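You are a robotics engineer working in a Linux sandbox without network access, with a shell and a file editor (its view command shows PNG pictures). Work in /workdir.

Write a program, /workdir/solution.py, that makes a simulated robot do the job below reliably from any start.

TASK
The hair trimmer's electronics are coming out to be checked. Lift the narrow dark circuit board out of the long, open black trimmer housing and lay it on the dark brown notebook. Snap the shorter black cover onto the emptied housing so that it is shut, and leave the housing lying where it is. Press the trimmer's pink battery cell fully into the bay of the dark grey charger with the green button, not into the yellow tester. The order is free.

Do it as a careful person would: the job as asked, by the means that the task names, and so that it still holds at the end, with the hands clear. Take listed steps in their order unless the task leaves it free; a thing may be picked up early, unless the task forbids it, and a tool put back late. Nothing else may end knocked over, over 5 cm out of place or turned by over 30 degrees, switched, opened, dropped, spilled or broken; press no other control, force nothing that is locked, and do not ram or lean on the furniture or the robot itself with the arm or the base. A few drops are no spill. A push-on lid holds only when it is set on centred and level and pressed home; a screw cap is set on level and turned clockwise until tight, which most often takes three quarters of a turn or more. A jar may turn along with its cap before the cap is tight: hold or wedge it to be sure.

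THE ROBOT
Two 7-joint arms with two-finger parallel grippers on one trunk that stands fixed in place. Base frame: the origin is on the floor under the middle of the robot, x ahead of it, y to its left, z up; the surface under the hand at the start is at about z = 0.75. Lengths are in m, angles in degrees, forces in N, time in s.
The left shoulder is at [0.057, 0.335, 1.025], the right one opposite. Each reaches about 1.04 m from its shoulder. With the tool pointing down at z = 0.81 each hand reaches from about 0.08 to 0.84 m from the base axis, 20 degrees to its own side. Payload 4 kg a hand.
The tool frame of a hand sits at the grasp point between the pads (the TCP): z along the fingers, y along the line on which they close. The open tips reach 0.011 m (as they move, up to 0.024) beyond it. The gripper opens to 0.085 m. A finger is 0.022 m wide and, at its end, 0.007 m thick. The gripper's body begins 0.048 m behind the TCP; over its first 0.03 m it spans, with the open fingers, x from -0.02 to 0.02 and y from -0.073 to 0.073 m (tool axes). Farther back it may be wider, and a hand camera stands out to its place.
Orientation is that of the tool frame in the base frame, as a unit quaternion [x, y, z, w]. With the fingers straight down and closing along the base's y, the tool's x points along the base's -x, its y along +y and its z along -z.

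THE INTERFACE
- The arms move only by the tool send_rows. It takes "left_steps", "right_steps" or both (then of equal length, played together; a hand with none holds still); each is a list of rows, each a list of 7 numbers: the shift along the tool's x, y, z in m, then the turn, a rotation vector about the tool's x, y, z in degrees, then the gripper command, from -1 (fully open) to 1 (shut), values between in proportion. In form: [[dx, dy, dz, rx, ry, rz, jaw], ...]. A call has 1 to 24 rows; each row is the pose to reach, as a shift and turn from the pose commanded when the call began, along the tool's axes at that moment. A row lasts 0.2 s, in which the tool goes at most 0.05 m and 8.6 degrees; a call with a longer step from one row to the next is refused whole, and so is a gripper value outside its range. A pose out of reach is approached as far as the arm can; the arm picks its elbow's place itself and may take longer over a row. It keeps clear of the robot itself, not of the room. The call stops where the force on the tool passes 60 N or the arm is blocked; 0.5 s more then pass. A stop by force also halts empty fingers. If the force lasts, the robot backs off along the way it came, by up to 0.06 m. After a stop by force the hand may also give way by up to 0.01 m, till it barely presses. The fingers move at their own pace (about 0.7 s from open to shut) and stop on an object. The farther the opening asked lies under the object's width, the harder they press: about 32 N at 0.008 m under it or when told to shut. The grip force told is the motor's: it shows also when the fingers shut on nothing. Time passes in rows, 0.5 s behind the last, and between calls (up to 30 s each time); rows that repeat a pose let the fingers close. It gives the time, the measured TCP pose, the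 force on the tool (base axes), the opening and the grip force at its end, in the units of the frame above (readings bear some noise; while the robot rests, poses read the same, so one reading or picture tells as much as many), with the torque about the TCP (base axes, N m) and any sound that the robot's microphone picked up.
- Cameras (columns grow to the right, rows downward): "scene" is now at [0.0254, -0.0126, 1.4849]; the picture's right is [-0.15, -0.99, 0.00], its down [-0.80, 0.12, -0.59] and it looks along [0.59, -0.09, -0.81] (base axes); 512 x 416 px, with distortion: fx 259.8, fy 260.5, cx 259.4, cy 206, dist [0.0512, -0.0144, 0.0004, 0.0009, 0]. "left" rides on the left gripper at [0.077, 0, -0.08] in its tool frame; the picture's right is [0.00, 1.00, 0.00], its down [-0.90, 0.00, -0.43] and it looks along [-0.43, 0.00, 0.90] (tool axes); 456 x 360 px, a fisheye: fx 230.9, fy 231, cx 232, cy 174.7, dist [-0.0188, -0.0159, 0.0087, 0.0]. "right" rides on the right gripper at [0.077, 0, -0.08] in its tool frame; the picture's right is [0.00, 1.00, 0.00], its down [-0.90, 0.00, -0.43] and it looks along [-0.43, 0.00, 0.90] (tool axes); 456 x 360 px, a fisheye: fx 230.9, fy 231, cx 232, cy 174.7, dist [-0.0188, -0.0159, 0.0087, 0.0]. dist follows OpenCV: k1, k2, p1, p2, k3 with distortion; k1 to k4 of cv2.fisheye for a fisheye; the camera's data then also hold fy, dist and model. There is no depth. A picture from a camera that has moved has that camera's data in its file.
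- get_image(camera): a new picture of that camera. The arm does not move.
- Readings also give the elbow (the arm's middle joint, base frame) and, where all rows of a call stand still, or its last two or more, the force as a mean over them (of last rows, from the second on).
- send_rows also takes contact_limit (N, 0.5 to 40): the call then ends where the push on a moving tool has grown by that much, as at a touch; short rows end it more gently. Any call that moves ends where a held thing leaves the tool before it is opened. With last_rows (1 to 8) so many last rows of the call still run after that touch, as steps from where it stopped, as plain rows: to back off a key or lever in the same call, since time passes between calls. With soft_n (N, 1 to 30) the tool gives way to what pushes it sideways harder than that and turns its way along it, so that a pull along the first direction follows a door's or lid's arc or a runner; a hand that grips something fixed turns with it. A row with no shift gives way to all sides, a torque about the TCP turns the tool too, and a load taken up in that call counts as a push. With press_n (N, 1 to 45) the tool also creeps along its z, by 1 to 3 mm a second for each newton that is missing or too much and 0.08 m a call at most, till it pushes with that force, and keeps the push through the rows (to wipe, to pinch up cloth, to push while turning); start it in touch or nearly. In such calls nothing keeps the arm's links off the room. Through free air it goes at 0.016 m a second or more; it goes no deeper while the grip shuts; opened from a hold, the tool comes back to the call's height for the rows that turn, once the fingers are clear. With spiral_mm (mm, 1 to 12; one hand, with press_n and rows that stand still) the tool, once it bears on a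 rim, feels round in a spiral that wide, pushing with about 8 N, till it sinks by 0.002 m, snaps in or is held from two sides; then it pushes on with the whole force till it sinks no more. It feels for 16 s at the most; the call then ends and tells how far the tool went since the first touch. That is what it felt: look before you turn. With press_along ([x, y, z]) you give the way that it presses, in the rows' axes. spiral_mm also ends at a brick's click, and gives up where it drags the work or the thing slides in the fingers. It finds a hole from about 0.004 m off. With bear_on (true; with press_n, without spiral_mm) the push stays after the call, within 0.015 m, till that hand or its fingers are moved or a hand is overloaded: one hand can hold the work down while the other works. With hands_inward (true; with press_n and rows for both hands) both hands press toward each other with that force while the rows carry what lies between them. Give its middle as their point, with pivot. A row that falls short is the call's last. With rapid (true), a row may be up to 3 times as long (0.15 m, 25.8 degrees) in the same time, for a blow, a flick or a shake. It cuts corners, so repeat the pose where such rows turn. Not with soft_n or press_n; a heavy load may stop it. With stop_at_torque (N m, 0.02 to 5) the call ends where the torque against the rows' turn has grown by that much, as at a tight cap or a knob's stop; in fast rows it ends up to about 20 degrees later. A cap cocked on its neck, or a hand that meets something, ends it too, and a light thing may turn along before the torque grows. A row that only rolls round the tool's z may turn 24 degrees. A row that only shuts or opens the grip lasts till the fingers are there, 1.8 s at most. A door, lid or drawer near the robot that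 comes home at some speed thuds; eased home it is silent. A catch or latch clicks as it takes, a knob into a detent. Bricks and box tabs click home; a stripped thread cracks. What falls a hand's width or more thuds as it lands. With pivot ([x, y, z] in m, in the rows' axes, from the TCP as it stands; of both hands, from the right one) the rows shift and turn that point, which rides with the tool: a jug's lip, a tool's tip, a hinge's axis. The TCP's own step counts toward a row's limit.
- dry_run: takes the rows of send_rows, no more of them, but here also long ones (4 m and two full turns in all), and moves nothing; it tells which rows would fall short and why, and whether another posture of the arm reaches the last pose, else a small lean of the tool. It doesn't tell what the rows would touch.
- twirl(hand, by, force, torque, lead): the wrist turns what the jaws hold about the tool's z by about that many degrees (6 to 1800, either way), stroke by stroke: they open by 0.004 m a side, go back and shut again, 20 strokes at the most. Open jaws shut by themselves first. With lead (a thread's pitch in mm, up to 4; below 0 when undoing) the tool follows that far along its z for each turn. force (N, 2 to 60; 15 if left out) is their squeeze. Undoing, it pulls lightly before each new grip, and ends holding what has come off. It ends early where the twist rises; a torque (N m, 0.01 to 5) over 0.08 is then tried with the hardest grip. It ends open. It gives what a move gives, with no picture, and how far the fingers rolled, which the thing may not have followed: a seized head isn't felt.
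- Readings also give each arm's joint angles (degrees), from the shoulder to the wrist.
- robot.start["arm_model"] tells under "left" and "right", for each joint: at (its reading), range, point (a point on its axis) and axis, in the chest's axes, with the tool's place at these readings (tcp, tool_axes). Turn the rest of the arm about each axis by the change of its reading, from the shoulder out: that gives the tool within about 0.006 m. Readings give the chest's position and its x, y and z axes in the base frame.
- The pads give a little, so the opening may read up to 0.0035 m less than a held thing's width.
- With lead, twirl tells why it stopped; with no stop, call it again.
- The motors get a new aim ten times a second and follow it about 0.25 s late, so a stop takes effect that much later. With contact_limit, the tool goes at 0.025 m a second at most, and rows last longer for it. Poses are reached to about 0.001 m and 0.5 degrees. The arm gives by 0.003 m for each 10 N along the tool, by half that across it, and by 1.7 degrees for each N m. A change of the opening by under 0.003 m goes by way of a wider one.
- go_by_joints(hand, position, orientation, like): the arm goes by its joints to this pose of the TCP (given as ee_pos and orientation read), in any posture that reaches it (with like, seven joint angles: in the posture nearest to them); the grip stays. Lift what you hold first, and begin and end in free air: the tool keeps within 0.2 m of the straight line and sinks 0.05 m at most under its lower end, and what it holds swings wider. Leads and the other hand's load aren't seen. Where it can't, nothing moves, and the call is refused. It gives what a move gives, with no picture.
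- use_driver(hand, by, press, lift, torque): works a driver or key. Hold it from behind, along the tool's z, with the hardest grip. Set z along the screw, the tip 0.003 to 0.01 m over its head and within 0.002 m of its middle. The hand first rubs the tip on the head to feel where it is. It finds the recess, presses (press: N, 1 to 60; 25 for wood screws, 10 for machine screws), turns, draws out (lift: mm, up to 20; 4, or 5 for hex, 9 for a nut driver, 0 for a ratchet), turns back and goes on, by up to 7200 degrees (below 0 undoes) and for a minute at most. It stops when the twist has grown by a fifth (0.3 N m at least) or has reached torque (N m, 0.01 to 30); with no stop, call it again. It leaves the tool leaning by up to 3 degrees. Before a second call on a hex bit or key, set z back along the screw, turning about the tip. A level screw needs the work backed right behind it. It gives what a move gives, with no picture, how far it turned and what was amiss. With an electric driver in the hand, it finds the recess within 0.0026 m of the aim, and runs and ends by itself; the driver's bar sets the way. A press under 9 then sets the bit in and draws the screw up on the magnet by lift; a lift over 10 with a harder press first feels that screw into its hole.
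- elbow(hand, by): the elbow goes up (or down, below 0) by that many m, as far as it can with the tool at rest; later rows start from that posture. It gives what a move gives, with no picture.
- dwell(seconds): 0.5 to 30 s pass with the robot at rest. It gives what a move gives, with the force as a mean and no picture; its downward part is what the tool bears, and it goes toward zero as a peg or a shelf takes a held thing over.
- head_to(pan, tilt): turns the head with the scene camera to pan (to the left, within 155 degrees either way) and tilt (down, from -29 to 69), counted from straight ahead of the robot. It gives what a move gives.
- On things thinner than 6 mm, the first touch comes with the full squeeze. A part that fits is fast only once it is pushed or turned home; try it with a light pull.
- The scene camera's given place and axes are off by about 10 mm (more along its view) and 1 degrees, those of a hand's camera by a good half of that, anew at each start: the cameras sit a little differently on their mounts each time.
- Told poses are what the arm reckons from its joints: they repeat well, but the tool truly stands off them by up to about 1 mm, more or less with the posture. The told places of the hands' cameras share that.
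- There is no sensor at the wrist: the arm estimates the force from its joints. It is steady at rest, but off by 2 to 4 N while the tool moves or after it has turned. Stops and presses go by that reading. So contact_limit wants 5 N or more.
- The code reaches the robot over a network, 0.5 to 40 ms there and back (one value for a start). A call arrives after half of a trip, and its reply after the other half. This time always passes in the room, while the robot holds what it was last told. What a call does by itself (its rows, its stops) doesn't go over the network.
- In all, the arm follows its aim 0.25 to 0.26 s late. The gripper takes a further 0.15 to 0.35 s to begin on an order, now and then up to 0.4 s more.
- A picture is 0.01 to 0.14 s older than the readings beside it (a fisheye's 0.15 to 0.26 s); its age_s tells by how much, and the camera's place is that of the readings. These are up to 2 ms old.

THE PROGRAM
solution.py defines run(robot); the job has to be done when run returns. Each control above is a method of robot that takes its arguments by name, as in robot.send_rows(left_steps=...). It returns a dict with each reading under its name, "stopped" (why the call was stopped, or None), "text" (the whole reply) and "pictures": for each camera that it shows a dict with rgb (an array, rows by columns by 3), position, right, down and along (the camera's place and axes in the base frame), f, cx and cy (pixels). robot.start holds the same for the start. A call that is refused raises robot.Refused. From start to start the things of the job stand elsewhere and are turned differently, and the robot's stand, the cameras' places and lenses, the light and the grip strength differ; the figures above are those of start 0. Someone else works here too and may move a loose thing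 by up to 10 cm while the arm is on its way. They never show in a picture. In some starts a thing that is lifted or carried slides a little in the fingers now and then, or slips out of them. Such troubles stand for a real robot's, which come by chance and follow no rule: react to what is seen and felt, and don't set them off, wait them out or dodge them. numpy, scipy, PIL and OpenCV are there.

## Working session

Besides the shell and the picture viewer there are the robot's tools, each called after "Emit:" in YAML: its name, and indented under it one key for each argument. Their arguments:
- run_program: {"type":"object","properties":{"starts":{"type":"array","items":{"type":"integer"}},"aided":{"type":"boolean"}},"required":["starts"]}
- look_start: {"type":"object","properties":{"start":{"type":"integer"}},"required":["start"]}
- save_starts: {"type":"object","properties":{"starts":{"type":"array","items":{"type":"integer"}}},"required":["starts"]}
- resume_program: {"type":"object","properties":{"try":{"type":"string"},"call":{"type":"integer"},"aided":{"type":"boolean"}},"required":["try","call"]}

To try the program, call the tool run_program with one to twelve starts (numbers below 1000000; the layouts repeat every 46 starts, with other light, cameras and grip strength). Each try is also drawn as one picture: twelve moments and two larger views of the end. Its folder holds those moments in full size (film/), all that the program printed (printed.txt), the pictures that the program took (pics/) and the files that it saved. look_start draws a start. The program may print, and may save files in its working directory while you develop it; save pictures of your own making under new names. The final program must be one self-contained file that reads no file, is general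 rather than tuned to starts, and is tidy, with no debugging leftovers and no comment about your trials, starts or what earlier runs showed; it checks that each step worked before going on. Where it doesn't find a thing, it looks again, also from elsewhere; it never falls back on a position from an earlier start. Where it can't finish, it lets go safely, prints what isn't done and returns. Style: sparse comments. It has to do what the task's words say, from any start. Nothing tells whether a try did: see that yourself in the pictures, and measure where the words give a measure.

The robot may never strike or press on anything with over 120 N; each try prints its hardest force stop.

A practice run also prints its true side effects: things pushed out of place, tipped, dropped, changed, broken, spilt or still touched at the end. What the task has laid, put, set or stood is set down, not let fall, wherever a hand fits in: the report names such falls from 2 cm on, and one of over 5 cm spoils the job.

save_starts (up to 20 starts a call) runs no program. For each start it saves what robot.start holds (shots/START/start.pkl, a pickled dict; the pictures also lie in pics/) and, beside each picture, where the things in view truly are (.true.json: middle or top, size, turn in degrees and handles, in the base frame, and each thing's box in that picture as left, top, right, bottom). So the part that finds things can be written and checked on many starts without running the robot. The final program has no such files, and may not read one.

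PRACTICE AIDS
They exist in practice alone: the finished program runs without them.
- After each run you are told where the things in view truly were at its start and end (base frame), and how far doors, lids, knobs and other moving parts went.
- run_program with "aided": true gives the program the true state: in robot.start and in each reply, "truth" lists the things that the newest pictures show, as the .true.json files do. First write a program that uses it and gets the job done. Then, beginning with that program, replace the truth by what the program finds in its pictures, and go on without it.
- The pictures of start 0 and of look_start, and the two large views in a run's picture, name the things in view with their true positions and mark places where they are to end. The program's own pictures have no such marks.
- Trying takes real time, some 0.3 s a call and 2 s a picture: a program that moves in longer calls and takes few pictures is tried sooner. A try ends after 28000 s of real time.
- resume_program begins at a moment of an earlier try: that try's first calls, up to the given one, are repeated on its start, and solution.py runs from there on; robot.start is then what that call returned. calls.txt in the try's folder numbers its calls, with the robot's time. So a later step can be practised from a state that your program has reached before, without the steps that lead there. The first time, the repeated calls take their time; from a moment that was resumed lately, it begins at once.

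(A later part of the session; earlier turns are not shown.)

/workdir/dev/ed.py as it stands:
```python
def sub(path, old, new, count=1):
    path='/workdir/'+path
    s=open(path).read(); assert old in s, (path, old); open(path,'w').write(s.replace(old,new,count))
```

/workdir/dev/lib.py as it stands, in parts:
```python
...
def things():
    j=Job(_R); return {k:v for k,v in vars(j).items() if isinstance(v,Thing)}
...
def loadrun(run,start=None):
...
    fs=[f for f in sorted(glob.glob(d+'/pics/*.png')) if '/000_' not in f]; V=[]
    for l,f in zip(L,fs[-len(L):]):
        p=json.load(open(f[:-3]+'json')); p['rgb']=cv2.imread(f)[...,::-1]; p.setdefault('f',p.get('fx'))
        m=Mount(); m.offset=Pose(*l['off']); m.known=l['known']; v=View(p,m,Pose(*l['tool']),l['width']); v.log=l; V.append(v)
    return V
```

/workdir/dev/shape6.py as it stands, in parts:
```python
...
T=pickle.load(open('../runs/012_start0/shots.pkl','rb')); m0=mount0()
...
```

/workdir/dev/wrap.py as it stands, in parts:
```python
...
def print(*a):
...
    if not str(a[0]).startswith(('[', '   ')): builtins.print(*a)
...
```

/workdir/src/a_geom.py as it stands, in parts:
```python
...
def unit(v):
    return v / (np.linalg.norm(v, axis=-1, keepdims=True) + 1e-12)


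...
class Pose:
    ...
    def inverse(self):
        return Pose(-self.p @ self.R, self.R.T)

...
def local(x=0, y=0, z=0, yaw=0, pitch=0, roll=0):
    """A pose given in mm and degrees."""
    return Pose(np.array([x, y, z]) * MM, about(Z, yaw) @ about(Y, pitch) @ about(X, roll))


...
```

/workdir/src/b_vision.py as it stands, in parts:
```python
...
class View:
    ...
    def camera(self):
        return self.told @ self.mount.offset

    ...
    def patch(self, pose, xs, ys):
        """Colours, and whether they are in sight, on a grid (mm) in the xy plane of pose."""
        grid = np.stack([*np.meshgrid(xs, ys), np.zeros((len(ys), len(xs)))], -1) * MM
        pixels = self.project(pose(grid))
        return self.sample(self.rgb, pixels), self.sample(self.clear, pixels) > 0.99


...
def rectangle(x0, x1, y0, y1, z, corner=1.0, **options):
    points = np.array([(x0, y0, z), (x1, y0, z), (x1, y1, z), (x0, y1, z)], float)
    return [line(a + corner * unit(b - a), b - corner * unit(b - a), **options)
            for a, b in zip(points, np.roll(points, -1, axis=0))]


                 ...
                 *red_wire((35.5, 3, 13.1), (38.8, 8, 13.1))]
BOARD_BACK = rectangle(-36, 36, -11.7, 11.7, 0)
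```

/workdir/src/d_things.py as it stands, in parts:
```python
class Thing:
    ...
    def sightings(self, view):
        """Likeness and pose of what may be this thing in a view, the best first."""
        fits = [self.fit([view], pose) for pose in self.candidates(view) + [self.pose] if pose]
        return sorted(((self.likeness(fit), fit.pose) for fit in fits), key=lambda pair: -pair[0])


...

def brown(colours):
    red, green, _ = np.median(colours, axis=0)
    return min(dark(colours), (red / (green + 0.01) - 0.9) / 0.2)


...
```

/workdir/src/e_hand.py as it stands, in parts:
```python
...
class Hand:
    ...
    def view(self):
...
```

```bash
cd /workdir && cat src/f_job.py
```

```text
# ---------------------------------------------------------------- the job

BOARD_BED = local(24.5, 0, 2)
COVER_SEAT = local(22, 0, 13.3)
BAY = local(0, 16.8, 7)


def holds(tips, width, turns, aside=0.0):
    """Poses of the tool in a thing's frame, with the finger tips at this height (mm)."""
    return [local(0, aside, tips + tip_reach(width) / MM, yaw) @ FINGERS_DOWN for yaw in turns]


def misfit(thing, seat):
    """How far (mm) a thing's corners are off a seat, across and in height."""
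    error = ((seat.inverse() @ thing.pose)(thing.corners) - thing.corners) / MM
    return np.abs(error[:, :2]).max(), np.abs(error[:, 2]).max()


class Job:
    def __init__(self, robot):
        self.left, self.right = Hand(robot, "left"), Hand(robot, "right")
        self.housing = Thing("housing", HOUSING_OUTLINE, dark, local(), box=(66, 18, 0, 14), slack=(3, 0.1, 0.1),
                             sight=(0.18, 0.025))
        self.notebook = Thing("notebook", NOTEBOOK_OUTLINE, brown, local(), box=(53, 74, 0, 11), slack=(3, 0.1, 0.1),
                              sight=(0.22, 0.04), grain=3.0)
        self.charger = Thing("charger", CHARGER_OUTLINE, dark, local(z=25), box=(52, 38, -24, 13), slack=(4, 4, 4),
                             sight=(0.18, 0.035))
        self.board = Thing("board", BOARD_OUTLINE, dark, local(z=2), box=(44, 13, 0, 16), slack=(6, 0.1, 3),
                           sight=(0.16, 0.015), grain=1.0, carry=19, play=(4, 1, 2, 0.5, 5, 1))
        self.tipped = Thing("tipped board", BOARD_BACK, dark, local(z=9, roll=48), box=(36, 12, -2, 0),
                            slack=(6, 15, 3), sight=(0.15, 0.06), grain=1.5, carry=25)
        self.cover = Thing("cover", COVER_OUTLINE + COVER_REST, dark, local(z=4.5, pitch=5), box=(45, 16.5, -3, 12),
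                           slack=(6, 0.1, 3), sight=(0.16, 0.04), carry=22, play=(6, 0.5, 2, 0.1, 3, 1),
                           held_outline=COVER_OUTLINE)
        self.cell = Thing("cell", cell_outline, pink, local(z=7), box=(22, 7, -7, 7), slack=(4, 0.1, 0.5),
                          sight=(0.14, 0.095), grain=1.8, carry=42, play=(6, 0.3, 0.7, 0.1, 0.7, 0.2))
        self.lying, self.surveys = self.board, []

    # ------------------------------------------------------------ looking

    def sightings(self, hand, thing, view):
        def weight(pose):
            if thing is self.tipped:
                return 25 < pose.tilt < 80
            if thing is self.cover:
                # Over the housing, the cover shows fewer edges; what lies low there is the housing itself.
                x, y, z = self.housing.pose.inverse()(pose.p) / MM
                return 1.0 if abs(x) > 70 or abs(y) > 20 else 1.15 * (z > 10)
            return 1.0

        found = [(likeness * weight(pose), pose) for likeness, pose in thing.sightings(view) if hand.reaches(pose.p)]
        return sorted(found, key=lambda pair: -pair[0]) or [(0.0, view.tool)]

    def confirm(self, hand, thing, guess, least=0.75):
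        """Looks closely at where a thing is thought to be."""
        if guess is None or not hand.reaches(guess.p):
            return False
        point, roll = guess.p, 125
        for _ in range(3):
            spot = np.array([*point[:2], TABLE + thing.rest.p[2]])
            view = hand.look(spot, hand.yaw_for(spot, roll), thing.sight[0] + 0.03, 0.04)
            likeness, pose = self.sightings(hand, thing, view)[0]
            centred = np.linalg.norm((pose.p - point)[:2]) < 0.03
            if likeness > least and centred:
                thing.pose, thing.views = pose, [view]
                return True
            if likeness < 0.55 or pose.gap(guess)[0] > 0.15:
                break
            point, roll = pose.p, roll - 65 * centred
        return False

    def wide_views(self, hand, near):
        spots = [(x, y * hand.side) for x, y in ((0.38, 0.16), (0.55, 0.3), (0.38, -0.06), (0.33, 0.38), (0.54, 0.08))]
        if near is None:
            yield from self.surveys[::-1]
        elif hand.reaches(near.p):
            spots.insert(0, near.p[:2])
        for spot in spots:
            point = np.array([*spot, TABLE])
            try:
                self.surveys.append(hand.look(point, hand.yaw_for(point, 125), 0.37, 0.06))
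            except OutOfReach:
                continue
            yield self.surveys[-1]

    def search(self, hand, thing, near):
        """Looks over the bench from high up, and closely at what may be the thing."""
        sightings, refuted = [], []

        def check(least):
            for likeness, pose in sorted(sightings, key=lambda pair: -pair[0]):
                if likeness > least and len(refuted) < 4 and all(pose.gap(other)[0] > 0.03 for other in refuted):
                    if self.confirm(hand, thing, pose):
                        return True
                    refuted.append(pose)
            return False

        for view in self.wide_views(hand, near):
            sightings += self.sightings(hand, thing, view)
            if check(0.85):
                return True
        sightings = [(likeness, pose) for likeness, pose in sightings if not near or pose.gap(near)[0] < 0.2]
        return check(0.65) or self.confirm(hand, thing, near, 0.58)

    def find(self, hand, *looks):
        """Finds a thing; of several ways it may look, the first is the one it was last seen in."""
        near = looks[0].pose
        for seek in (self.confirm, self.search):
            for thing in sorted(looks, key=lambda look: look is self.tipped):
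                if seek(hand, thing, near):
                    return thing
        raise Trouble(f"the {looks[0].name} is not to be seen")

    def examine(self, hand, thing, yaw):
        """Measures a thing from two opposite sides, ending at this yaw."""
        thing.settle([hand.look(thing.pose.p, yaw + back, *thing.sight) for back in (180, 0)], (12, 8, 5, 3, 2))

    def calibrate(self, hand):
        """Finds how the hand's camera sits, from views all round the housing."""
        housing = self.housing
        self.find(hand, housing)
        fits = []
        for roll, height, before, pitch in ((125, 0.165, 0.03, 0), (55, 0.175, -0.01, 22), (-35, 0.165, 0.03, 0),
                                            (-35, 0.25, -0.04, 22), (-100, 0.17, 0.0, 12), (20, 0.16, 0.04, -5)):
            point = np.array([*housing.pose.p[:2], TABLE])
            view = hand.look(point, hand.yaw_for(point, roll), height, before, pitch)
            near = [pose for _, pose in housing.sightings(view) if abs(wrap(pose.yaw - housing.pose.yaw)) < 10]
            fits.append(max((housing.fit([view], pose) for pose in near[:1] + [housing.pose]), key=lambda f: f.match))
        views = [fit.views[0] for fit in fits]
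        joint = Fit(views, housing.outline, Pose(point, housing.pose.R), [15, 15, 3, 0.1, 0.1, 12], reaches=())
        joint.traces = [fit.traces[0] for fit in fits]
        joint.solve((30, 15, 8, 4, 2, 1, 0.5), calibrate=True)
        joint.refine((4, 2, 2), calibrate=True)
        if np.sort(joint.matches)[1] < 0.55 or np.abs(joint.shifts).max() > 0.0015:
            hand.mount.offset = Pose([0, 0, 0])
            raise Trouble("the housing does not look the same from all sides")
        hand.mount.known = True
        housing.pose, housing.views = joint.pose, views

    # ------------------------------------------------------------ handling

    def prepare(self, hand):
        (self.right if hand is self.left else self.left).park()
        if not hand.mount.known:
            self.calibrate(hand)
        return hand

    def pick(self, hand, thing, hold, widths, opening):
        hand.opening = opening
        hand.travel(thing.pose @ hold @ local(z=-32))
        if not thing.still_there(hand.view()):
            raise Trouble(f"the {thing.name} has been moved")
        goal = thing.pose @ hold
        hand.go(goal @ local(z=-18), 0.01)
        if not hand.move(goal, 0.004, contact_limit=8) and hand.pose.gap(goal)[0] > 0.0025:
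            hand.withdraw()
            raise Trouble(f"the fingers met something at the {thing.name}")
        hand.set_opening(0.0, touching=True)
        if not widths[0] < hand.width / MM < widths[1]:
            hand.set_opening(opening, touching=True)
            hand.withdraw()
            raise Trouble(f"the fingers missed the {thing.name}")
        hand.load, hand.grip, hand.held_width, hand.source = thing, hand.pose.inverse() @ thing.pose, hand.width, goal
        hand.grip.p[1] = hold.inverse().p[1]
        hand.go(goal.shifted(0.017 * Z), 0.005)

    def bring(self, hand, target, seat, gaps, within):
        """Brings the held thing over its seat on the target; tells the tool's pose with the thing seated."""
        def goal():
            return target.pose @ seat @ hand.grip.inverse()

        stage = 0
        for _ in range(9):
            hand.travel(goal().shifted(gaps[stage] * target.pose.R[:, 2]))
            if not target.still_there(hand.view(), within):
                self.find(hand, target)
                self.examine(hand, target, goal().yaw)
                stage = 0
                continue
            shift, angle = hand.pose.gap(goal().shifted(gaps[stage] * target.pose.R[:, 2]))
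            if stage == len(gaps) - 1 and shift < within and angle < 1000 * within:
                return goal()
            stage = min(stage + 1, len(gaps) - 1)
        raise Trouble(f"the {hand.load.name} cannot be lined up with the {target.name}")

    def easiest(self, hand, options, *places):
        return min(options, key=lambda hold: max(abs(hand.roll(place @ hold)) for place in places))

    def push_home(self, hand, top, yaw, force):
        """Presses with the shut fingers on a point of a thing."""
        goal = top @ local(z=tip_reach(0) / MM, yaw=yaw) @ FINGERS_DOWN
        hand.opening = 0.0
        hand.travel(goal @ local(z=-20))
        hand.set_opening(0.0)
        hand.press(goal, force, start=8, early=8)
        hand.withdraw()

    # ------------------------------------------------------------ the cell

    def plus_end(self):
        """1 or -1: the end of the cell that shows a nub and a ring, where the other is plain."""
        unevenness = {}
        for view in self.cell.views:
            end = np.sign(self.cell.pose.inverse()(view.camera.p)[0])
            face = view.patch(self.cell.pose @ local(end * 21.4, pitch=90), np.linspace(-2, 2, 9),
                              np.linspace(-4, 4, 17))[0]
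            unevenness[end] = cv2.GaussianBlur(face[..., 1], (0, 0), 0.8).std(axis=0).mean() / view.brightness
        return max(unevenness, key=unevenness.get)

    def cell_misfit(self):
        return min(misfit(self.cell, self.charger.pose @ BAY @ local(yaw=yaw)) for yaw in (0, 180))

    def insert_cell(self, hand):
        cell, charger = self.cell, self.charger
        if self.plus_end() < 0:
            cell.pose = cell.pose @ local(yaw=180)
        hold = self.easiest(hand, holds(-3.8, 0.014, (0, 180)), cell.pose, charger.pose @ BAY)
        self.pick(hand, cell, hold, (11, 17), 0.023)
        for _ in range(3):
            goal = self.bring(hand, charger, BAY, [0.024, 0.016], 0.0015)
            if hand.press(goal, 17, start=12, early=99) < 4.5:
                break
            hand.withdraw(20)
        else:
            raise Trouble("the cell does not go into the bay")
        hand.release(0.022)
        charger.settle([hand.view()])

    def charge_cell(self):
        hand, cell, charger = self.prepare(self.left), self.cell, self.charger
        self.find(hand, charger)
        self.examine(hand, charger, hand.yaw_for(charger.pose.p, 110))
        self.find(hand, cell)
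        self.examine(hand, cell, cell.pose.yaw)
        if self.cell_misfit()[0] > 4:
            self.insert_cell(hand)
        yaw = 180 * (abs(wrap(hand.pose.yaw - charger.pose.yaw)) > 90)
        self.push_home(hand, charger.pose @ BAY @ local(z=7), yaw, 18)
        self.examine(hand, charger, charger.pose.yaw + yaw)
        cell.pose, cell.views = charger.pose @ BAY, []
        cell.settle(charger.views)
        across, height = self.cell_misfit()
        if across > 3 or height > 2:
            raise Trouble("the cell is not down in the bay")

    # ------------------------------------------------------------ the board

    def board_is_on_notebook(self, hand):
        self.find(hand, self.notebook)
        self.lying = self.find(hand, self.lying, self.tipped if self.lying is self.board else self.board)
        ends = (self.notebook.pose.inverse() @ self.lying.pose)(self.board.corners * [0.75, 1, 0]) / MM
        return self.lying is self.board and np.all(np.abs(ends[:, :2]) < self.notebook.box[:2])

    def take_flat_board(self, hand):
        """Takes the board by its two battery plates; tells how it is to be set down."""
        board = self.board
        options = holds(9.2, 0.0482, (-90, 90), 1.0)
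        hold = options[0] if abs(hand.roll(board.pose @ options[0])) < 150 else options[1]
        self.examine(hand, board, (board.pose @ hold).yaw)
        self.pick(hand, board, hold, (45, 51), 0.056)
        return local(yaw=hand.yaw_for(self.notebook.pose.p, 125) - hold.yaw)

    def take_tipped_board(self, hand):
        """Pinches the raised edge; set down leaning the other way, the board then sinks onto its back."""
        board = self.tipped
        self.examine(hand, board, board.pose.yaw)
        twist = max(0, 57 - board.pose.tilt)
        pinch = local(y=3, roll=twist - 90)
        hold = self.easiest(hand, [pinch @ hold for hold in holds(0, 0.0, (0, 180))], board.pose)
        self.pick(hand, board, hold, (-3, 9), 0.02)
        hand.grip = (local(roll=-twist) @ hold).inverse()
        return local(z=10.5, yaw=hand.bearing(self.notebook.pose.p) - 90, roll=122)

    def lay_board(self):
        hand, notebook = self.prepare(self.right), self.notebook
        self.board.pose = self.board.pose or self.housing.pose @ BOARD_BED
        if self.board_is_on_notebook(hand):
            return
        lie = self.take_flat_board(hand) if self.lying is self.board else self.take_tipped_board(hand)
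        hand.lay_down(self.bring(hand, notebook, local(z=11, yaw=-notebook.pose.yaw) @ lie, [0.009], 0.012))
        if not self.board_is_on_notebook(hand):
            raise Trouble("the board does not lie flat on the notebook")

    def housing_is_empty(self):
        return self.lying.pose is not None and self.lying.pose.gap(self.housing.pose @ BOARD_BED)[0] > 0.05

    # ------------------------------------------------------------ the cover

    def cover_sits(self, hand, yaw):
        self.examine(hand, self.cover, yaw)
        across, height = misfit(self.cover, self.housing.pose @ COVER_SEAT)
        return across < 8 and height < 5 if "snap" in hand.heard else across < 3.5 and height < 3.5

    def shut_housing(self):
        hand, cover, housing = self.prepare(self.left), self.cover, self.housing
        if cover.pose is None:
            self.find(hand, housing)
            self.examine(hand, housing, hand.yaw_for(housing.pose.p, 100))
        self.find(hand, cover)
        hold = self.easiest(hand, holds(1.3, 0.0324, (0, 180)), cover.pose, housing.pose)
        if self.cover_sits(hand, (cover.pose @ hold).yaw) and "snap" in hand.heard:
            return
        self.pick(hand, cover, hold, (29.5, 35.5), 0.043)
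        hand.heard = ""
        for _ in range(3):
            goal = self.bring(hand, housing, COVER_SEAT, [0.012], 0.0015)
            if hand.press(goal, 24) < 1.5 or "snap" in hand.heard:
                break
            hand.withdraw(12)
        else:
            raise Trouble("the cover does not go down on the housing")
        hand.release(0.043)
        sits = self.cover_sits(hand, goal.yaw)
        if sits and "snap" not in hand.heard:
            self.push_home(hand, cover.pose @ local(z=12), hold.yaw, 26)
            sits = self.cover_sits(hand, goal.yaw)
        if not (sits and "snap" in hand.heard):
            raise Trouble("the cover has not snapped on")

    # ------------------------------------------------------------ trying again

    def put_back(self):
        for hand in (self.left, self.right):
            if hand.load:
                hand.travel(hand.source.shifted(0.017 * Z))
                hand.lay_down(hand.source)

    def attempt(self, step, tries=6):
        for _ in range(tries):
            try:
                self.put_back()
                step()
                return True
            except Trouble as trouble:
                print(f"Trying again: {trouble}.")
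        return False


def run(robot):
    job = Job(robot)
    if not job.attempt(job.charge_cell):
        print("Not done: the cell is not in the charger.")
    if not job.attempt(job.lay_board):
        print("Not done: the board is not on the notebook.")
    if not (job.housing_is_empty() and job.attempt(job.shut_housing)):
        print("Not done: the cover is not on the housing.")
    job.attempt(job.left.park, 2)
    job.attempt(job.right.park, 2)
```

```bash
cd /workdir && cat mk.sh dev/wrap.py dev/lib.py dev/rep.sh dev/sv.py dev/ed.py; ls -t dev | head -30; ls runs
```

```text
#!/bin/bash
cd /workdir; if [ "$1" = final ]; then cat src/*.py > solution.py; else cat src/*.py dev/wrap.py $1 > solution.py; fi; python -m py_compile solution.py && wc -l solution.py


# ---- dev logging
import pickle, time as _time
LOG = []
def _ps(P): return f"({P.p[0]*1000:.1f} {P.p[1]*1000:.1f} {P.p[2]*1000:.1f}) y{P.yaw:.1f} t{P.tilt:.1f}"
def _rel(P): return f"({P.p[0]*1000:.1f} {P.p[1]*1000:.1f} {P.p[2]*1000:.1f}) r{np.degrees(turn_of(P.R)).round(1).tolist()}"
STATE = dict(calls=0, t=0)
def _hook(cls, name, after):
    f = getattr(cls, name)
    def g(self, *a, **k):
        try: r = f(self, *a, **k)
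        except Trouble as e:
            if name != 'view': print(f"[{STATE['calls']} v{len(LOG)-1}] {name} FAILED {e}")
            raise
        m = after(self, r, *a, **k)
        if m: print(f"[{STATE['calls']} v{len(LOG)-1}] {m}")
        return r
    setattr(cls, name, g)
def _read(self, r, reply):
    STATE['calls'] += 1; STATE['t'] = reply.get('time')
    odd = [l for l in reply['text'].splitlines() if 'heard' in l or 'reach' in l or 'itself' in l]
    if reply.get('stopped') or odd: return f"   {self.name} stopped={reply.get('stopped')} {[o[:150] for o in odd]} at {_ps(self.pose)} j7 {self.wrist}"
_hook(Hand, 'read', _read)
def _view(self, v):
    STATE['calls'] += 1
    LOG.append(dict(hand=self.name, tool=(v.tool.p, v.tool.R), width=v.opening, off=(self.mount.offset.p, self.mount.offset.R), known=self.mount.known, load=self.load.name if self.load else None))
    if self.load: return f"   grip {self.load.name} {_rel(Pose(self.grip.p, FINGERS_DOWN.R @ self.grip.R))} m{STATE.get('gm', 0):.2f} w{self.width}"
_hook(Hand, 'view', _view)
_hook(Job, 'confirm', lambda s, r, h, t, g, *a: g and f"confirm {t.name} {r} from {_ps(g)} -> {_ps(t.pose) if r else ''} {STATE.get('like')}")
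def _sight(s, r, v): STATE['like'] = [round(float(l), 2) for l, p in r[:3]]
_hook(Thing, 'sightings', _sight)
def _fit(s, r, *a, **k): STATE['fit'] = r
_hook(Thing, 'fit', _fit)
_hook(Thing, 'settle', lambda s, r, *a: f"   settle {s.name} {_ps(s.pose)} m{STATE['fit'].matches.round(2).tolist()} sh{np.abs(STATE['fit'].shifts).max()*1000:.2f}")
_hook(Thing, 'still_there', lambda s, r, *a: None if r else f"still_there {s.name} NO {_ps(STATE['fit'].pose)} m{STATE['fit'].match:.2f}")
_hook(Fit, 'refine', lambda s, r, *a, **k: STATE.update(cal=s) if k.get('calibrate') else None)
_hook(Job, 'calibrate', lambda s, r, h: f"calibrate {h.name} {_rel(h.mount.offset)} housing {_ps(s.housing.pose)} m{STATE['cal'].matches.round(2).tolist()} sh{np.abs(STATE['cal'].shifts).max()*1000:.2f} sw{STATE['cal'].swell:.2f}")
_hook(Job, 'pick', lambda s, r, h, t, *a: f"pick {t.name} w{h.width} j7 {h.wrist}")
_hook(Hand, 'press', lambda s, r, *a, **k: f"press short {r:.1f} heard '{s.heard}' {STATE.pop('trace', '')}")
_hook(Hand, 'lay_down', lambda s, r, g: f"lay_down goal {_ps(g)}")
def _send(s, r, path, touching=False, **k):
    if touching and len(path) == 2: STATE['trace'] = STATE.get('trace', '') + f" {s.pose.p[2]*1000:.1f}:{s.force[2]:.0f}"
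_hook(Hand, 'send', _send)
_mg = Hand.measure_grip
def _mg2(self, view):
    _mg(self, view); STATE['gm'] = Fit([view], self.load.held_outline, self.pose @ self.grip, [1e-3] * 6, None, (2,)).match
Hand.measure_grip = _mg2
_mf = misfit
def misfit(thing, seat):
    r = _mf(thing, seat)
    if r[0] < 15: print(f"   misfit {thing.name} {r[0]:.1f} {r[1]:.1f} {_rel(seat.inverse() @ thing.pose)}")
    return r
import builtins
_OUT = open('log.txt', 'w')
def print(*a):
    _OUT.write(' '.join(map(str, a)) + '\n'); _OUT.flush()
    if not str(a[0]).startswith(('[', '   ')): builtins.print(*a)
_run = run
def run(robot):
    try: _run(robot)
    finally: pickle.dump(LOG, open('log.pkl', 'wb'))
import sys,glob,pickle,json
sys.path.insert(0,'/workdir/dev')
from mont import *
exec(compile(''.join(open(f).read() for f in sorted(glob.glob('/workdir/src/*.py'))),'sol','exec'))
def save(im,p): cv2.imwrite(p,np.ascontiguousarray(im[...,::-1]))
def mkview(pic,mount): return View(pic,mount,Pose(pic['p'],pic['R']),pic['width'])
def mount0():
    he,D,pts=pickle.load(open('/workdir/dev/cal7.pkl','rb')); m=Mount(); m.offset=Pose(he[:3],turn(he[3:6])); m.known=True; return m
def draw(fit,i=0,k=3,crop=True,mask=False):
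    v=fit.views[i]; im=cv2.resize(gam(v.rgb*((0.6+0.4*v.clear[...,None]) if mask else 1),0.55),None,fx=k,fy=k,interpolation=cv2.INTER_CUBIC); t=fit.traces[i]
    if not len(t): return im
    at=v.project(fit.pose(t[:,:3])+fit.shifts[i])
    for a,f,m in zip(at,t,fit.misses[i]):
        cv2.circle(im,tuple(((a+.5)*k*4-2).astype(int)),5,(0,255,0) if abs(m)<f[8] else (255,0,0),-1,cv2.LINE_AA,2)
    if crop:
        c=((at.min(0)+at.max(0))/2*k).astype(int); h=int(np.ptp(at,axis=0).max()*k/2+15*k)
        im=np.pad(im,((h,h),(h,h),(0,0)))[max(c[1],0):max(c[1],0)+2*h,max(c[0],0):max(c[0],0)+2*h]; im=cv2.resize(im,(440,440),interpolation=cv2.INTER_AREA)
    return im
def ps(P): return f"{np.round(P.p*1000,2).tolist()} yaw {P.yaw:.2f} tilt {P.tilt:.2f}"
class _R:
    start={h+k:v for h in('left','right') for k,v in {'_ee_pos':[0,0,0],'_orientation':[0,1,0,0],'_force':[0,0,0],'_grip_width':.085,'_joint angles':[0]*7}.items()}|{'text':''}
def things():
    j=Job(_R); return {k:v for k,v in vars(j).items() if isinstance(v,Thing)}
TN=dict(housing='trimmer housing',cover='trimmer cover',cell='battery cell',charger='cell charger',notebook='dark notebook',board='circuit board')
def loadrun(run,start=None):
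    d=glob.glob(f'/workdir/runs/{run:03d}_'+('*' if start is None else f'start{start}'))[0]; L=pickle.load(open(d+'/log.pkl','rb'))
    fs=[f for f in sorted(glob.glob(d+'/pics/*.png')) if '/000_' not in f]; V=[]
    for l,f in zip(L,fs[-len(L):]):
        p=json.load(open(f[:-3]+'json')); p['rgb']=cv2.imread(f)[...,::-1]; p.setdefault('f',p.get('fx'))
        m=Mount(); m.offset=Pose(*l['off']); m.known=l['known']; v=View(p,m,Pose(*l['tool']),l['width']); v.log=l; V.append(v)
    return V
#!/bin/bash
# usage: rep.sh RUN  -> short digest
for d in /workdir/runs/$1_*; do echo "== $d"; grep -E "FAILED|Trying|Not done|misfit|press short|stopped=stopped in|out of reach| NO |False|heard: [^s]" $d/log.txt | grep -v "changed by as much" | sed -E "s/heard '.*'.*//; s/; the commanded pose[^[]*//" | cut -c1-${2:-150} | head -${3:-24}; done
from lib import *
V=loadrun(int(sys.argv[1]),int(sys.argv[2])); I=[int(a) for a in sys.argv[3:]]
mont([gam(V[i].rgb,0.7) for i in I],min(3,len(I)),'a.png',1 if len(I)>2 else 1.5,[f'v{i} {V[i].log["hand"]}' for i in I])
def sub(path, old, new, count=1):
    path='/workdir/'+path
    s=open(path).read(); assert old in s, (path, old); open(path,'w').write(s.replace(old,new,count))
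a.png
wrap.py
x3.py
pol2.py
pol.py
x2.py
rep.sh
ed.py
sv.py
lib.py
x1.py
st.py
det1.py
det0.py
shape7.py
shape6.py
b.png
shape5.py
shape4.py
shape3.py
rim.py
e7.py
shape2.py
shape1.py
e6.py
e5.py
base.py
e4.py
e3.py
geo.py
002_start1
005_start0
006_start0
007_start0
008_start0
009_start0
010_start0
011_start0
012_start0
013_start0
014_start0
015_start0
016_start0
017_start0
017_start1
017_start2
018_start3
018_start4
018_start6
018_start7
018_start8
018_start9
019_start3
020_start6
021_start3
022_start3
```

```bash
cd /workdir && cat dev/x3.py; cat dev/mont.py; cat runs/022_start3/log.txt | cut -c1-220 | tail -30; ls runs/022_start3/pics; python dev/sv.py 22 3 0 1 2 3 4 5 2>&1 | tail -3
```

```text
def run(robot):
    job = Job(robot); h = job.left; job.right.park(); C = job.cell
    h.mount.offset = Pose(np.array([4.5, -1.8, -2.4]) * MM, turn(np.radians([0.2, 0.2, 0.9]))); h.mount.known = True
    P = Pose([.4527, -.1383, .757], about(Z, 53))
    for back in (180, 0, 180, 0):
        v = h.look(P.p, 53 + back, 0.14, 0.095); out = []
        for k in range(3):
            f = C.fit([v], P, (12, 8, 5, 3, 2), firm=True)
            out.append(f"{(f.pose.p[:2]*1000).round(2)} cam {(v.told.p*1000).round(1)} {v.told.R[:,2].round(4)}")
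            h.send([h.aim], touching=True); v = h.view()
        print('v', back, '\n'.join(out))
import sys,pickle,cv2,numpy as np
def mont(ims,cols,out,scale=1,labels=None):
    h,w=ims[0].shape[:2]; h=int(h*scale); w=int(w*scale)
    rows=(len(ims)+cols-1)//cols
    W=np.zeros((rows*h,cols*w,3),np.uint8)
    for i,im in enumerate(ims):
        if im.ndim==2: im=np.dstack([im]*3)
        im=cv2.resize(np.clip(im,0,255).astype(np.uint8),(w,h),interpolation=cv2.INTER_CUBIC)
        if labels: cv2.putText(im,str(labels[i]),(3,14),0,0.5,(255,255,0),1)
        W[i//cols*h:(i//cols+1)*h,i%cols*w:(i%cols+1)*w]=im
    cv2.imwrite(out,W[...,::-1])
def gam(im,g=0.6): return (255*(np.clip(im,0,255)/255.)**g).astype(np.uint8)
v 180 [ 451.17 -137.84] cam [508.7 -62.3 897.6] [-0.2621 -0.3466 -0.9007]
[ 451.39 -138.45] cam [508.9 -62.3 897.9] [-0.2614 -0.3468 -0.9008]
[ 451.43 -138.27] cam [508.9 -62.3 898. ] [-0.2615 -0.3468 -0.9008]
v 0 [ 453.36 -139.92] cam [ 394.1 -213.6  897.3] [ 0.2605  0.3436 -0.9023]
[ 453.45 -140.17] cam [ 394.3 -213.7  897.8] [ 0.2609  0.3427 -0.9025]
[ 453.49 -140.12] cam [ 394.3 -213.7  897.8] [ 0.2609  0.3427 -0.9025]
v 180 [ 451.59 -137.86] cam [509.7 -62.4 897.5] [-0.257  -0.343  -0.9035]
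[ 451.7  -138.12] cam [509.7 -62.4 897.9] [-0.2566 -0.3436 -0.9034]
[ 451.74 -138.07] cam [509.7 -62.4 897.8] [-0.2567 -0.3436 -0.9034]
v 0 [ 453.05 -139.62] cam [ 394.9 -213.8  897. ] [ 0.2588  0.346  -0.9019]
[ 453.53 -140.07] cam [ 394.9 -213.9  897.7] [ 0.2592  0.345  -0.9021]
[ 453.34 -140.11] cam [ 394.8 -213.9  897.6] [ 0.2591  0.345  -0.9021]
000_left.json
000_left.png
000_right.json
000_right.png
000_scene.json
000_scene.png
008_left.json
008_left.png
010_left.json
010_left.png
012_left.json
012_left.png
014_left.json
014_left.png
020_left.json
020_left.png
022_left.json
022_left.png
024_left.json
024_left.png
027_left.json
027_left.png
033_left.json
033_left.png
035_left.json
035_left.png
037_left.json
037_left.png
040_left.json
040_left.png
046_left.json
046_left.png
048_left.json
048_left.png
050_left.json
050_left.png
053_left.json
053_left.png
    d=glob.glob(f'/workdir/runs/{run:03d}_'+('*' if start is None else f'start{start}'))[0]; L=pickle.load(open(d+'/log.pkl','rb'))
                                                                                                           ~~~~^^^^^^^^^^^^^^^^^^^
FileNotFoundError: [Errno 2] No such file or directory: '/workdir/runs/022_start3/log.pkl'
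```

```bash
cd /workdir && cat > dev/t1.py <<'E'
from lib import *
V=loadrun(18,3); T=things()['tipped']
print(len(V))
ims=[];lab=[]
for i,v in enumerate(V):
    if v.log['hand']!='right' or not v.log['known']: continue
    T.pose=None
    S=T.sightings(v)
    out=[]
    for l,p in S[:3]:
        if l<0.6: continue
        grid=np.linspace(-1,1,11); mid=p@local(z=-1)
        ins=v.patch(mid,0.7*grid*36,0.6*grid*12)[0].reshape(-1,3)/v.brightness
        eye=unit(p.inverse()(v.camera.p))
        out.append(f"{l:.2f} ({p.p[0]*1000:.0f},{p.p[1]*1000:.0f},{p.p[2]*1000:.0f}) y{p.yaw:.0f} t{p.tilt:.0f} rgb{np.median(ins,0).round(2)} sd{ins.mean(1).std():.2f} face{eye[2]:.2f}")
    if out: print(i,v.log['load'],'\n     '.join(out))
E
cd dev && time python t1.py
```

```text
71
8 None 0.80 (404,-407,758) y-168 t55 rgb[0.54 0.44 0.34] sd0.01 face0.80
     0.78 (404,-406,760) y12 t19 rgb[0.54 0.44 0.34] sd0.01 face0.79
     0.70 (437,-400,759) y13 t19 rgb[0.53 0.43 0.33] sd0.02 face0.79
9 None 0.84 (404,-261,759) y16 t60 rgb[0.17 0.1  0.04] sd0.03 face-0.39
     0.76 (366,-17,754) y91 t21 rgb[0.14 0.15 0.19] sd0.09 face0.84
11 None 0.65 (387,-17,757) y92 t49 rgb[0.33 0.3  0.25] sd0.23 face0.46
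13 None 0.96 (419,-198,755) y-129 t41 rgb[0.23 0.2  0.18] sd0.01 face0.61
     0.80 (518,-550,760) y92 t37 rgb[0.4  0.33 0.27] sd0.11 face0.41
     0.76 (404,-406,759) y-168 t55 rgb[0.52 0.43 0.32] sd0.01 face0.80
14 None 0.96 (419,-198,756) y-130 t40 rgb[0.2  0.18 0.17] sd0.01 face0.76
     0.70 (403,-407,760) y9 t83 rgb[0.54 0.44 0.33] sd0.01 face-0.60
     0.62 (420,-198,760) y50 t30 rgb[0.19 0.17 0.17] sd0.01 face0.75
15 None 0.96 (420,-199,751) y-129 t41 rgb[0.19 0.17 0.17] sd0.01 face0.80
     0.80 (420,-199,757) y50 t30 rgb[0.19 0.17 0.17] sd0.01 face0.78
     0.78 (404,-407,758) y-168 t69 rgb[0.57 0.46 0.35] sd0.02 face0.74
16 None 0.96 (421,-201,750) y-130 t41 rgb[0.19 0.18 0.17] sd0.01 face0.91
     0.87 (421,-200,754) y49 t9 rgb[0.19 0.18 0.17] sd0.01 face0.89
     0.74 (360,-18,761) y91 t65 rgb[0.16 0.13 0.1 ] sd0.09 face0.30
17 None 0.78 (704,-449,758) y65 t26 rgb[0.18 0.15 0.13] sd0.03 face0.45
     0.74 (759,-289,761) y37 t32 rgb[0.11 0.1  0.09] sd0.06 face0.49
     0.62 (425,-203,761) y49 t40 rgb[0.28 0.23 0.18] sd0.03 face0.91
18 None 0.79 (641,66,762) y91 t68 rgb[0.96 0.76 0.31] sd0.06 face-0.34
     0.76 (604,226,760) y161 t12 rgb[0.23 0.22 0.21] sd0.03 face0.61
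     0.75 (610,224,759) y-19 t83 rgb[0.24 0.23 0.22] sd0.05 face0.60
19 None 0.96 (419,-199,756) y-129 t42 rgb[0.18 0.15 0.13] sd0.01 face0.66
     0.79 (519,-574,760) y94 t29 rgb[0.38 0.32 0.25] sd0.04 face0.42
     0.78 (518,-551,760) y91 t29 rgb[0.42 0.35 0.28] sd0.14 face0.45
20 None 0.98 (417,-202,754) y-131 t43 rgb[0.18 0.16 0.15] sd0.01 face0.74
     0.73 (419,-199,759) y50 t33 rgb[0.18 0.16 0.15] sd0.01 face0.73
     0.70 (669,54,758) y91 t25 rgb[0.23 0.13 0.04] sd0.46 face0.59
21 None 0.92 (419,-198,755) y-129 t41 rgb[0.22 0.19 0.17] sd0.01 face0.61
     0.78 (404,-407,758) y-168 t55 rgb[0.53 0.43 0.33] sd0.02 face0.80
     0.76 (404,-406,760) y12 t19 rgb[0.53 0.43 0.33] sd0.02 face0.79
22 None 0.96 (419,-197,756) y-130 t40 rgb[0.2  0.18 0.17] sd0.01 face0.76
     0.72 (404,-406,761) y10 t83 rgb[0.55 0.45 0.34] sd0.01 face-0.60
     0.64 (512,-326,760) y93 t19 rgb[0.25 0.2  0.14] sd0.10 face0.48
23 None 0.96 (419,-199,754) y-129 t42 rgb[0.18 0.16 0.16] sd0.01 face0.78
     0.77 (404,-407,758) y-168 t69 rgb[0.57 0.46 0.35] sd0.02 face0.74
     0.77 (404,-407,760) y12 t16 rgb[0.57 0.46 0.35] sd0.02 face0.73
24 None 0.96 (422,-201,749) y-130 t39 rgb[0.19 0.17 0.17] sd0.01 face0.92
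     0.87 (421,-201,752) y50 t8 rgb[0.19 0.17 0.17] sd0.01 face0.91
     0.74 (360,-16,759) y90 t65 rgb[0.13 0.11 0.08] sd0.09 face0.30
25 None 0.83 (704,-448,756) y68 t26 rgb[0.19 0.17 0.13] sd0.03 face0.45
     0.78 (758,-289,760) y37 t30 rgb[0.11 0.1  0.09] sd0.05 face0.52
     0.77 (404,-407,759) y11 t19 rgb[0.51 0.41 0.32] sd0.01 face0.77
26 None 0.73 (330,95,759) y93 t54 rgb[0.13 0.11 0.09] sd0.01 face0.56
     0.71 (329,95,759) y-89 t58 rgb[0.13 0.11 0.09] sd0.01 face0.55
     0.65 (644,64,759) y94 t68 rgb[0.98 0.79 0.32] sd0.06 face-0.35
27 None 0.93 (418,-199,757) y-129 t42 rgb[0.18 0.15 0.13] sd0.01 face0.66
     0.82 (515,-549,760) y92 t31 rgb[0.42 0.36 0.28] sd0.08 face0.44
     0.82 (519,-613,761) y91 t30 rgb[0.4  0.33 0.25] sd0.05 face0.41
28 None 0.96 (418,-201,754) y-131 t43 rgb[0.18 0.16 0.15] sd0.01 face0.74
     0.76 (419,-198,762) y50 t34 rgb[0.18 0.16 0.15] sd0.01 face0.72
     0.60 (681,26,757) y-179 t58 rgb[0.79 0.73 0.6 ] sd0.13 face0.26
29 None 0.93 (419,-197,755) y-129 t41 rgb[0.21 0.18 0.16] sd0.01 face0.61
     0.77 (404,-406,759) y-168 t55 rgb[0.53 0.43 0.32] sd0.02 face0.80
     0.77 (404,-406,760) y11 t19 rgb[0.53 0.43 0.33] sd0.02 face0.79
30 None 0.96 (420,-197,755) y-130 t39 rgb[0.2  0.18 0.17] sd0.01 face0.77
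     0.72 (403,-408,759) y9 t83 rgb[0.57 0.46 0.35] sd0.02 face-0.60
     0.63 (420,-198,760) y50 t29 rgb[0.2  0.18 0.17] sd0.01 face0.76
31 None 0.97 (420,-199,752) y-129 t41 rgb[0.18 0.16 0.16] sd0.01 face0.79
     0.84 (420,-199,758) y50 t31 rgb[0.18 0.16 0.16] sd0.01 face0.78
     0.80 (404,-408,758) y-168 t68 rgb[0.57 0.46 0.35] sd0.01 face0.75
32 None 0.96 (422,-201,747) y-130 t39 rgb[0.19 0.17 0.17] sd0.01 face0.92
     0.88 (422,-201,751) y49 t8 rgb[0.19 0.17 0.17] sd0.01 face0.90
     0.70 (360,-17,760) y91 t65 rgb[0.14 0.12 0.08] sd0.09 face0.30
33 None 0.80 (757,-288,760) y36 t31 rgb[0.11 0.1  0.09] sd0.05 face0.51
     0.77 (703,-448,757) y66 t26 rgb[0.18 0.16 0.13] sd0.03 face0.45
     0.77 (404,-407,759) y11 t19 rgb[0.51 0.42 0.32] sd0.01 face0.76
34 None 0.90 (641,64,762) y90 t67 rgb[0.93 0.73 0.31] sd0.06 face-0.33
     0.72 (330,94,760) y92 t54 rgb[0.13 0.11 0.09] sd0.01 face0.56
     0.71 (329,94,759) y-89 t58 rgb[0.13 0.11 0.09] sd0.01 face0.56
35 None 0.94 (420,-198,756) y-129 t42 rgb[0.18 0.15 0.14] sd0.01 face0.66
     0.79 (518,-551,759) y91 t29 rgb[0.43 0.36 0.28] sd0.11 face0.45
     0.78 (519,-549,758) y90 t89 rgb[0.45 0.37 0.28] sd0.09 face0.45
36 None 0.98 (418,-202,754) y-131 t43 rgb[0.18 0.16 0.15] sd0.01 face0.74
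     0.71 (671,56,755) y91 t24 rgb[0.19 0.1  0.04] sd0.47 face0.59
     0.71 (680,27,759) y180 t63 rgb[0.87 0.75 0.5 ] sd0.12 face0.18
37 None 0.94 (419,-198,755) y-129 t41 rgb[0.22 0.19 0.18] sd0.01 face0.61
     0.78 (404,-407,759) y-168 t55 rgb[0.55 0.45 0.34] sd0.02 face0.80
     0.77 (404,-406,760) y12 t19 rgb[0.55 0.45 0.34] sd0.02 face0.79
38 None 0.95 (419,-197,756) y-130 t40 rgb[0.2  0.18 0.17] sd0.01 face0.75
     0.69 (402,-406,761) y12 t83 rgb[0.58 0.47 0.35] sd0.02 face-0.60
     0.61 (420,-197,759) y50 t30 rgb[0.2  0.18 0.17] sd0.01 face0.75
39 None 0.96 (420,-199,753) y-129 t41 rgb[0.19 0.17 0.16] sd0.01 face0.79
     0.80 (405,-408,759) y-168 t69 rgb[0.58 0.47 0.36] sd0.02 face0.74
     0.78 (405,-407,760) y12 t16 rgb[0.58 0.47 0.35] sd0.01 face0.73
40 None 0.95 (422,-201,749) y-130 t39 rgb[0.19 0.18 0.18] sd0.01 face0.92
     0.88 (422,-201,753) y50 t8 rgb[0.19 0.18 0.18] sd0.01 face0.90
     0.84 (513,-323,758) y90 t86 rgb[0.56 0.34 0.26] sd0.17 face0.38
41 None 0.80 (704,-448,756) y67 t26 rgb[0.18 0.16 0.13] sd0.03 face0.45
     0.77 (405,-406,759) y11 t19 rgb[0.51 0.41 0.31] sd0.01 face0.77
     0.75 (758,-288,760) y37 t32 rgb[0.1  0.09 0.09] sd0.05 face0.50
42 None 0.82 (642,65,761) y89 t67 rgb[0.94 0.75 0.32] sd0.06 face-0.33
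     0.71 (330,94,759) y93 t53 rgb[0.12 0.11 0.08] sd0.02 face0.57
     0.71 (330,94,759) y-88 t57 rgb[0.12 0.1  0.08] sd0.01 face0.57
43 None 0.95 (420,-199,757) y-129 t42 rgb[0.18 0.15 0.14] sd0.01 face0.67
     0.82 (519,-551,759) y91 t29 rgb[0.43 0.35 0.28] sd0.10 face0.45
     0.79 (519,-550,759) y88 t89 rgb[0.44 0.36 0.29] sd0.09 face0.47
44 None 0.98 (418,-201,754) y-131 t42 rgb[0.18 0.16 0.15] sd0.01 face0.74
     0.77 (669,53,760) y92 t26 rgb[0.2  0.12 0.04] sd0.46 face0.57
     0.71 (420,-198,759) y50 t32 rgb[0.18 0.16 0.15] sd0.01 face0.74
real	0m35.366s
user	0m34.513s
sys	0m0.970s
```

```bash
cd /workdir && python - <<'E'
import sys; sys.path.insert(0,'dev')
from ed import sub
sub('src/d_things.py','''def brown(colours):''','''def plain(colours):
    grey = colours.mean(axis=1)
    return min((0.5 - np.median(grey)) / 0.15, (0.07 - grey.std()) / 0.03)


def brown(colours):''')
sub('src/f_job.py','BOARD_BACK, dark, local(z=9, roll=48)','BOARD_BACK, plain, local(z=9, roll=45)')
sub('src/f_job.py','''                return 25 < pose.tilt < 80
''','''                return 0.92 * (25 < pose.tilt < 80 and unit(pose.inverse()(view.camera.p))[2] > 0.35)
''')
sub('src/b_vision.py','rectangle(-36, 36, -11.7, 11.7, 0)','rectangle(-35.4, 35.4, -11.6, 11.6, 0)')
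E
./mk.sh
```

```text
1041 solution.py
```

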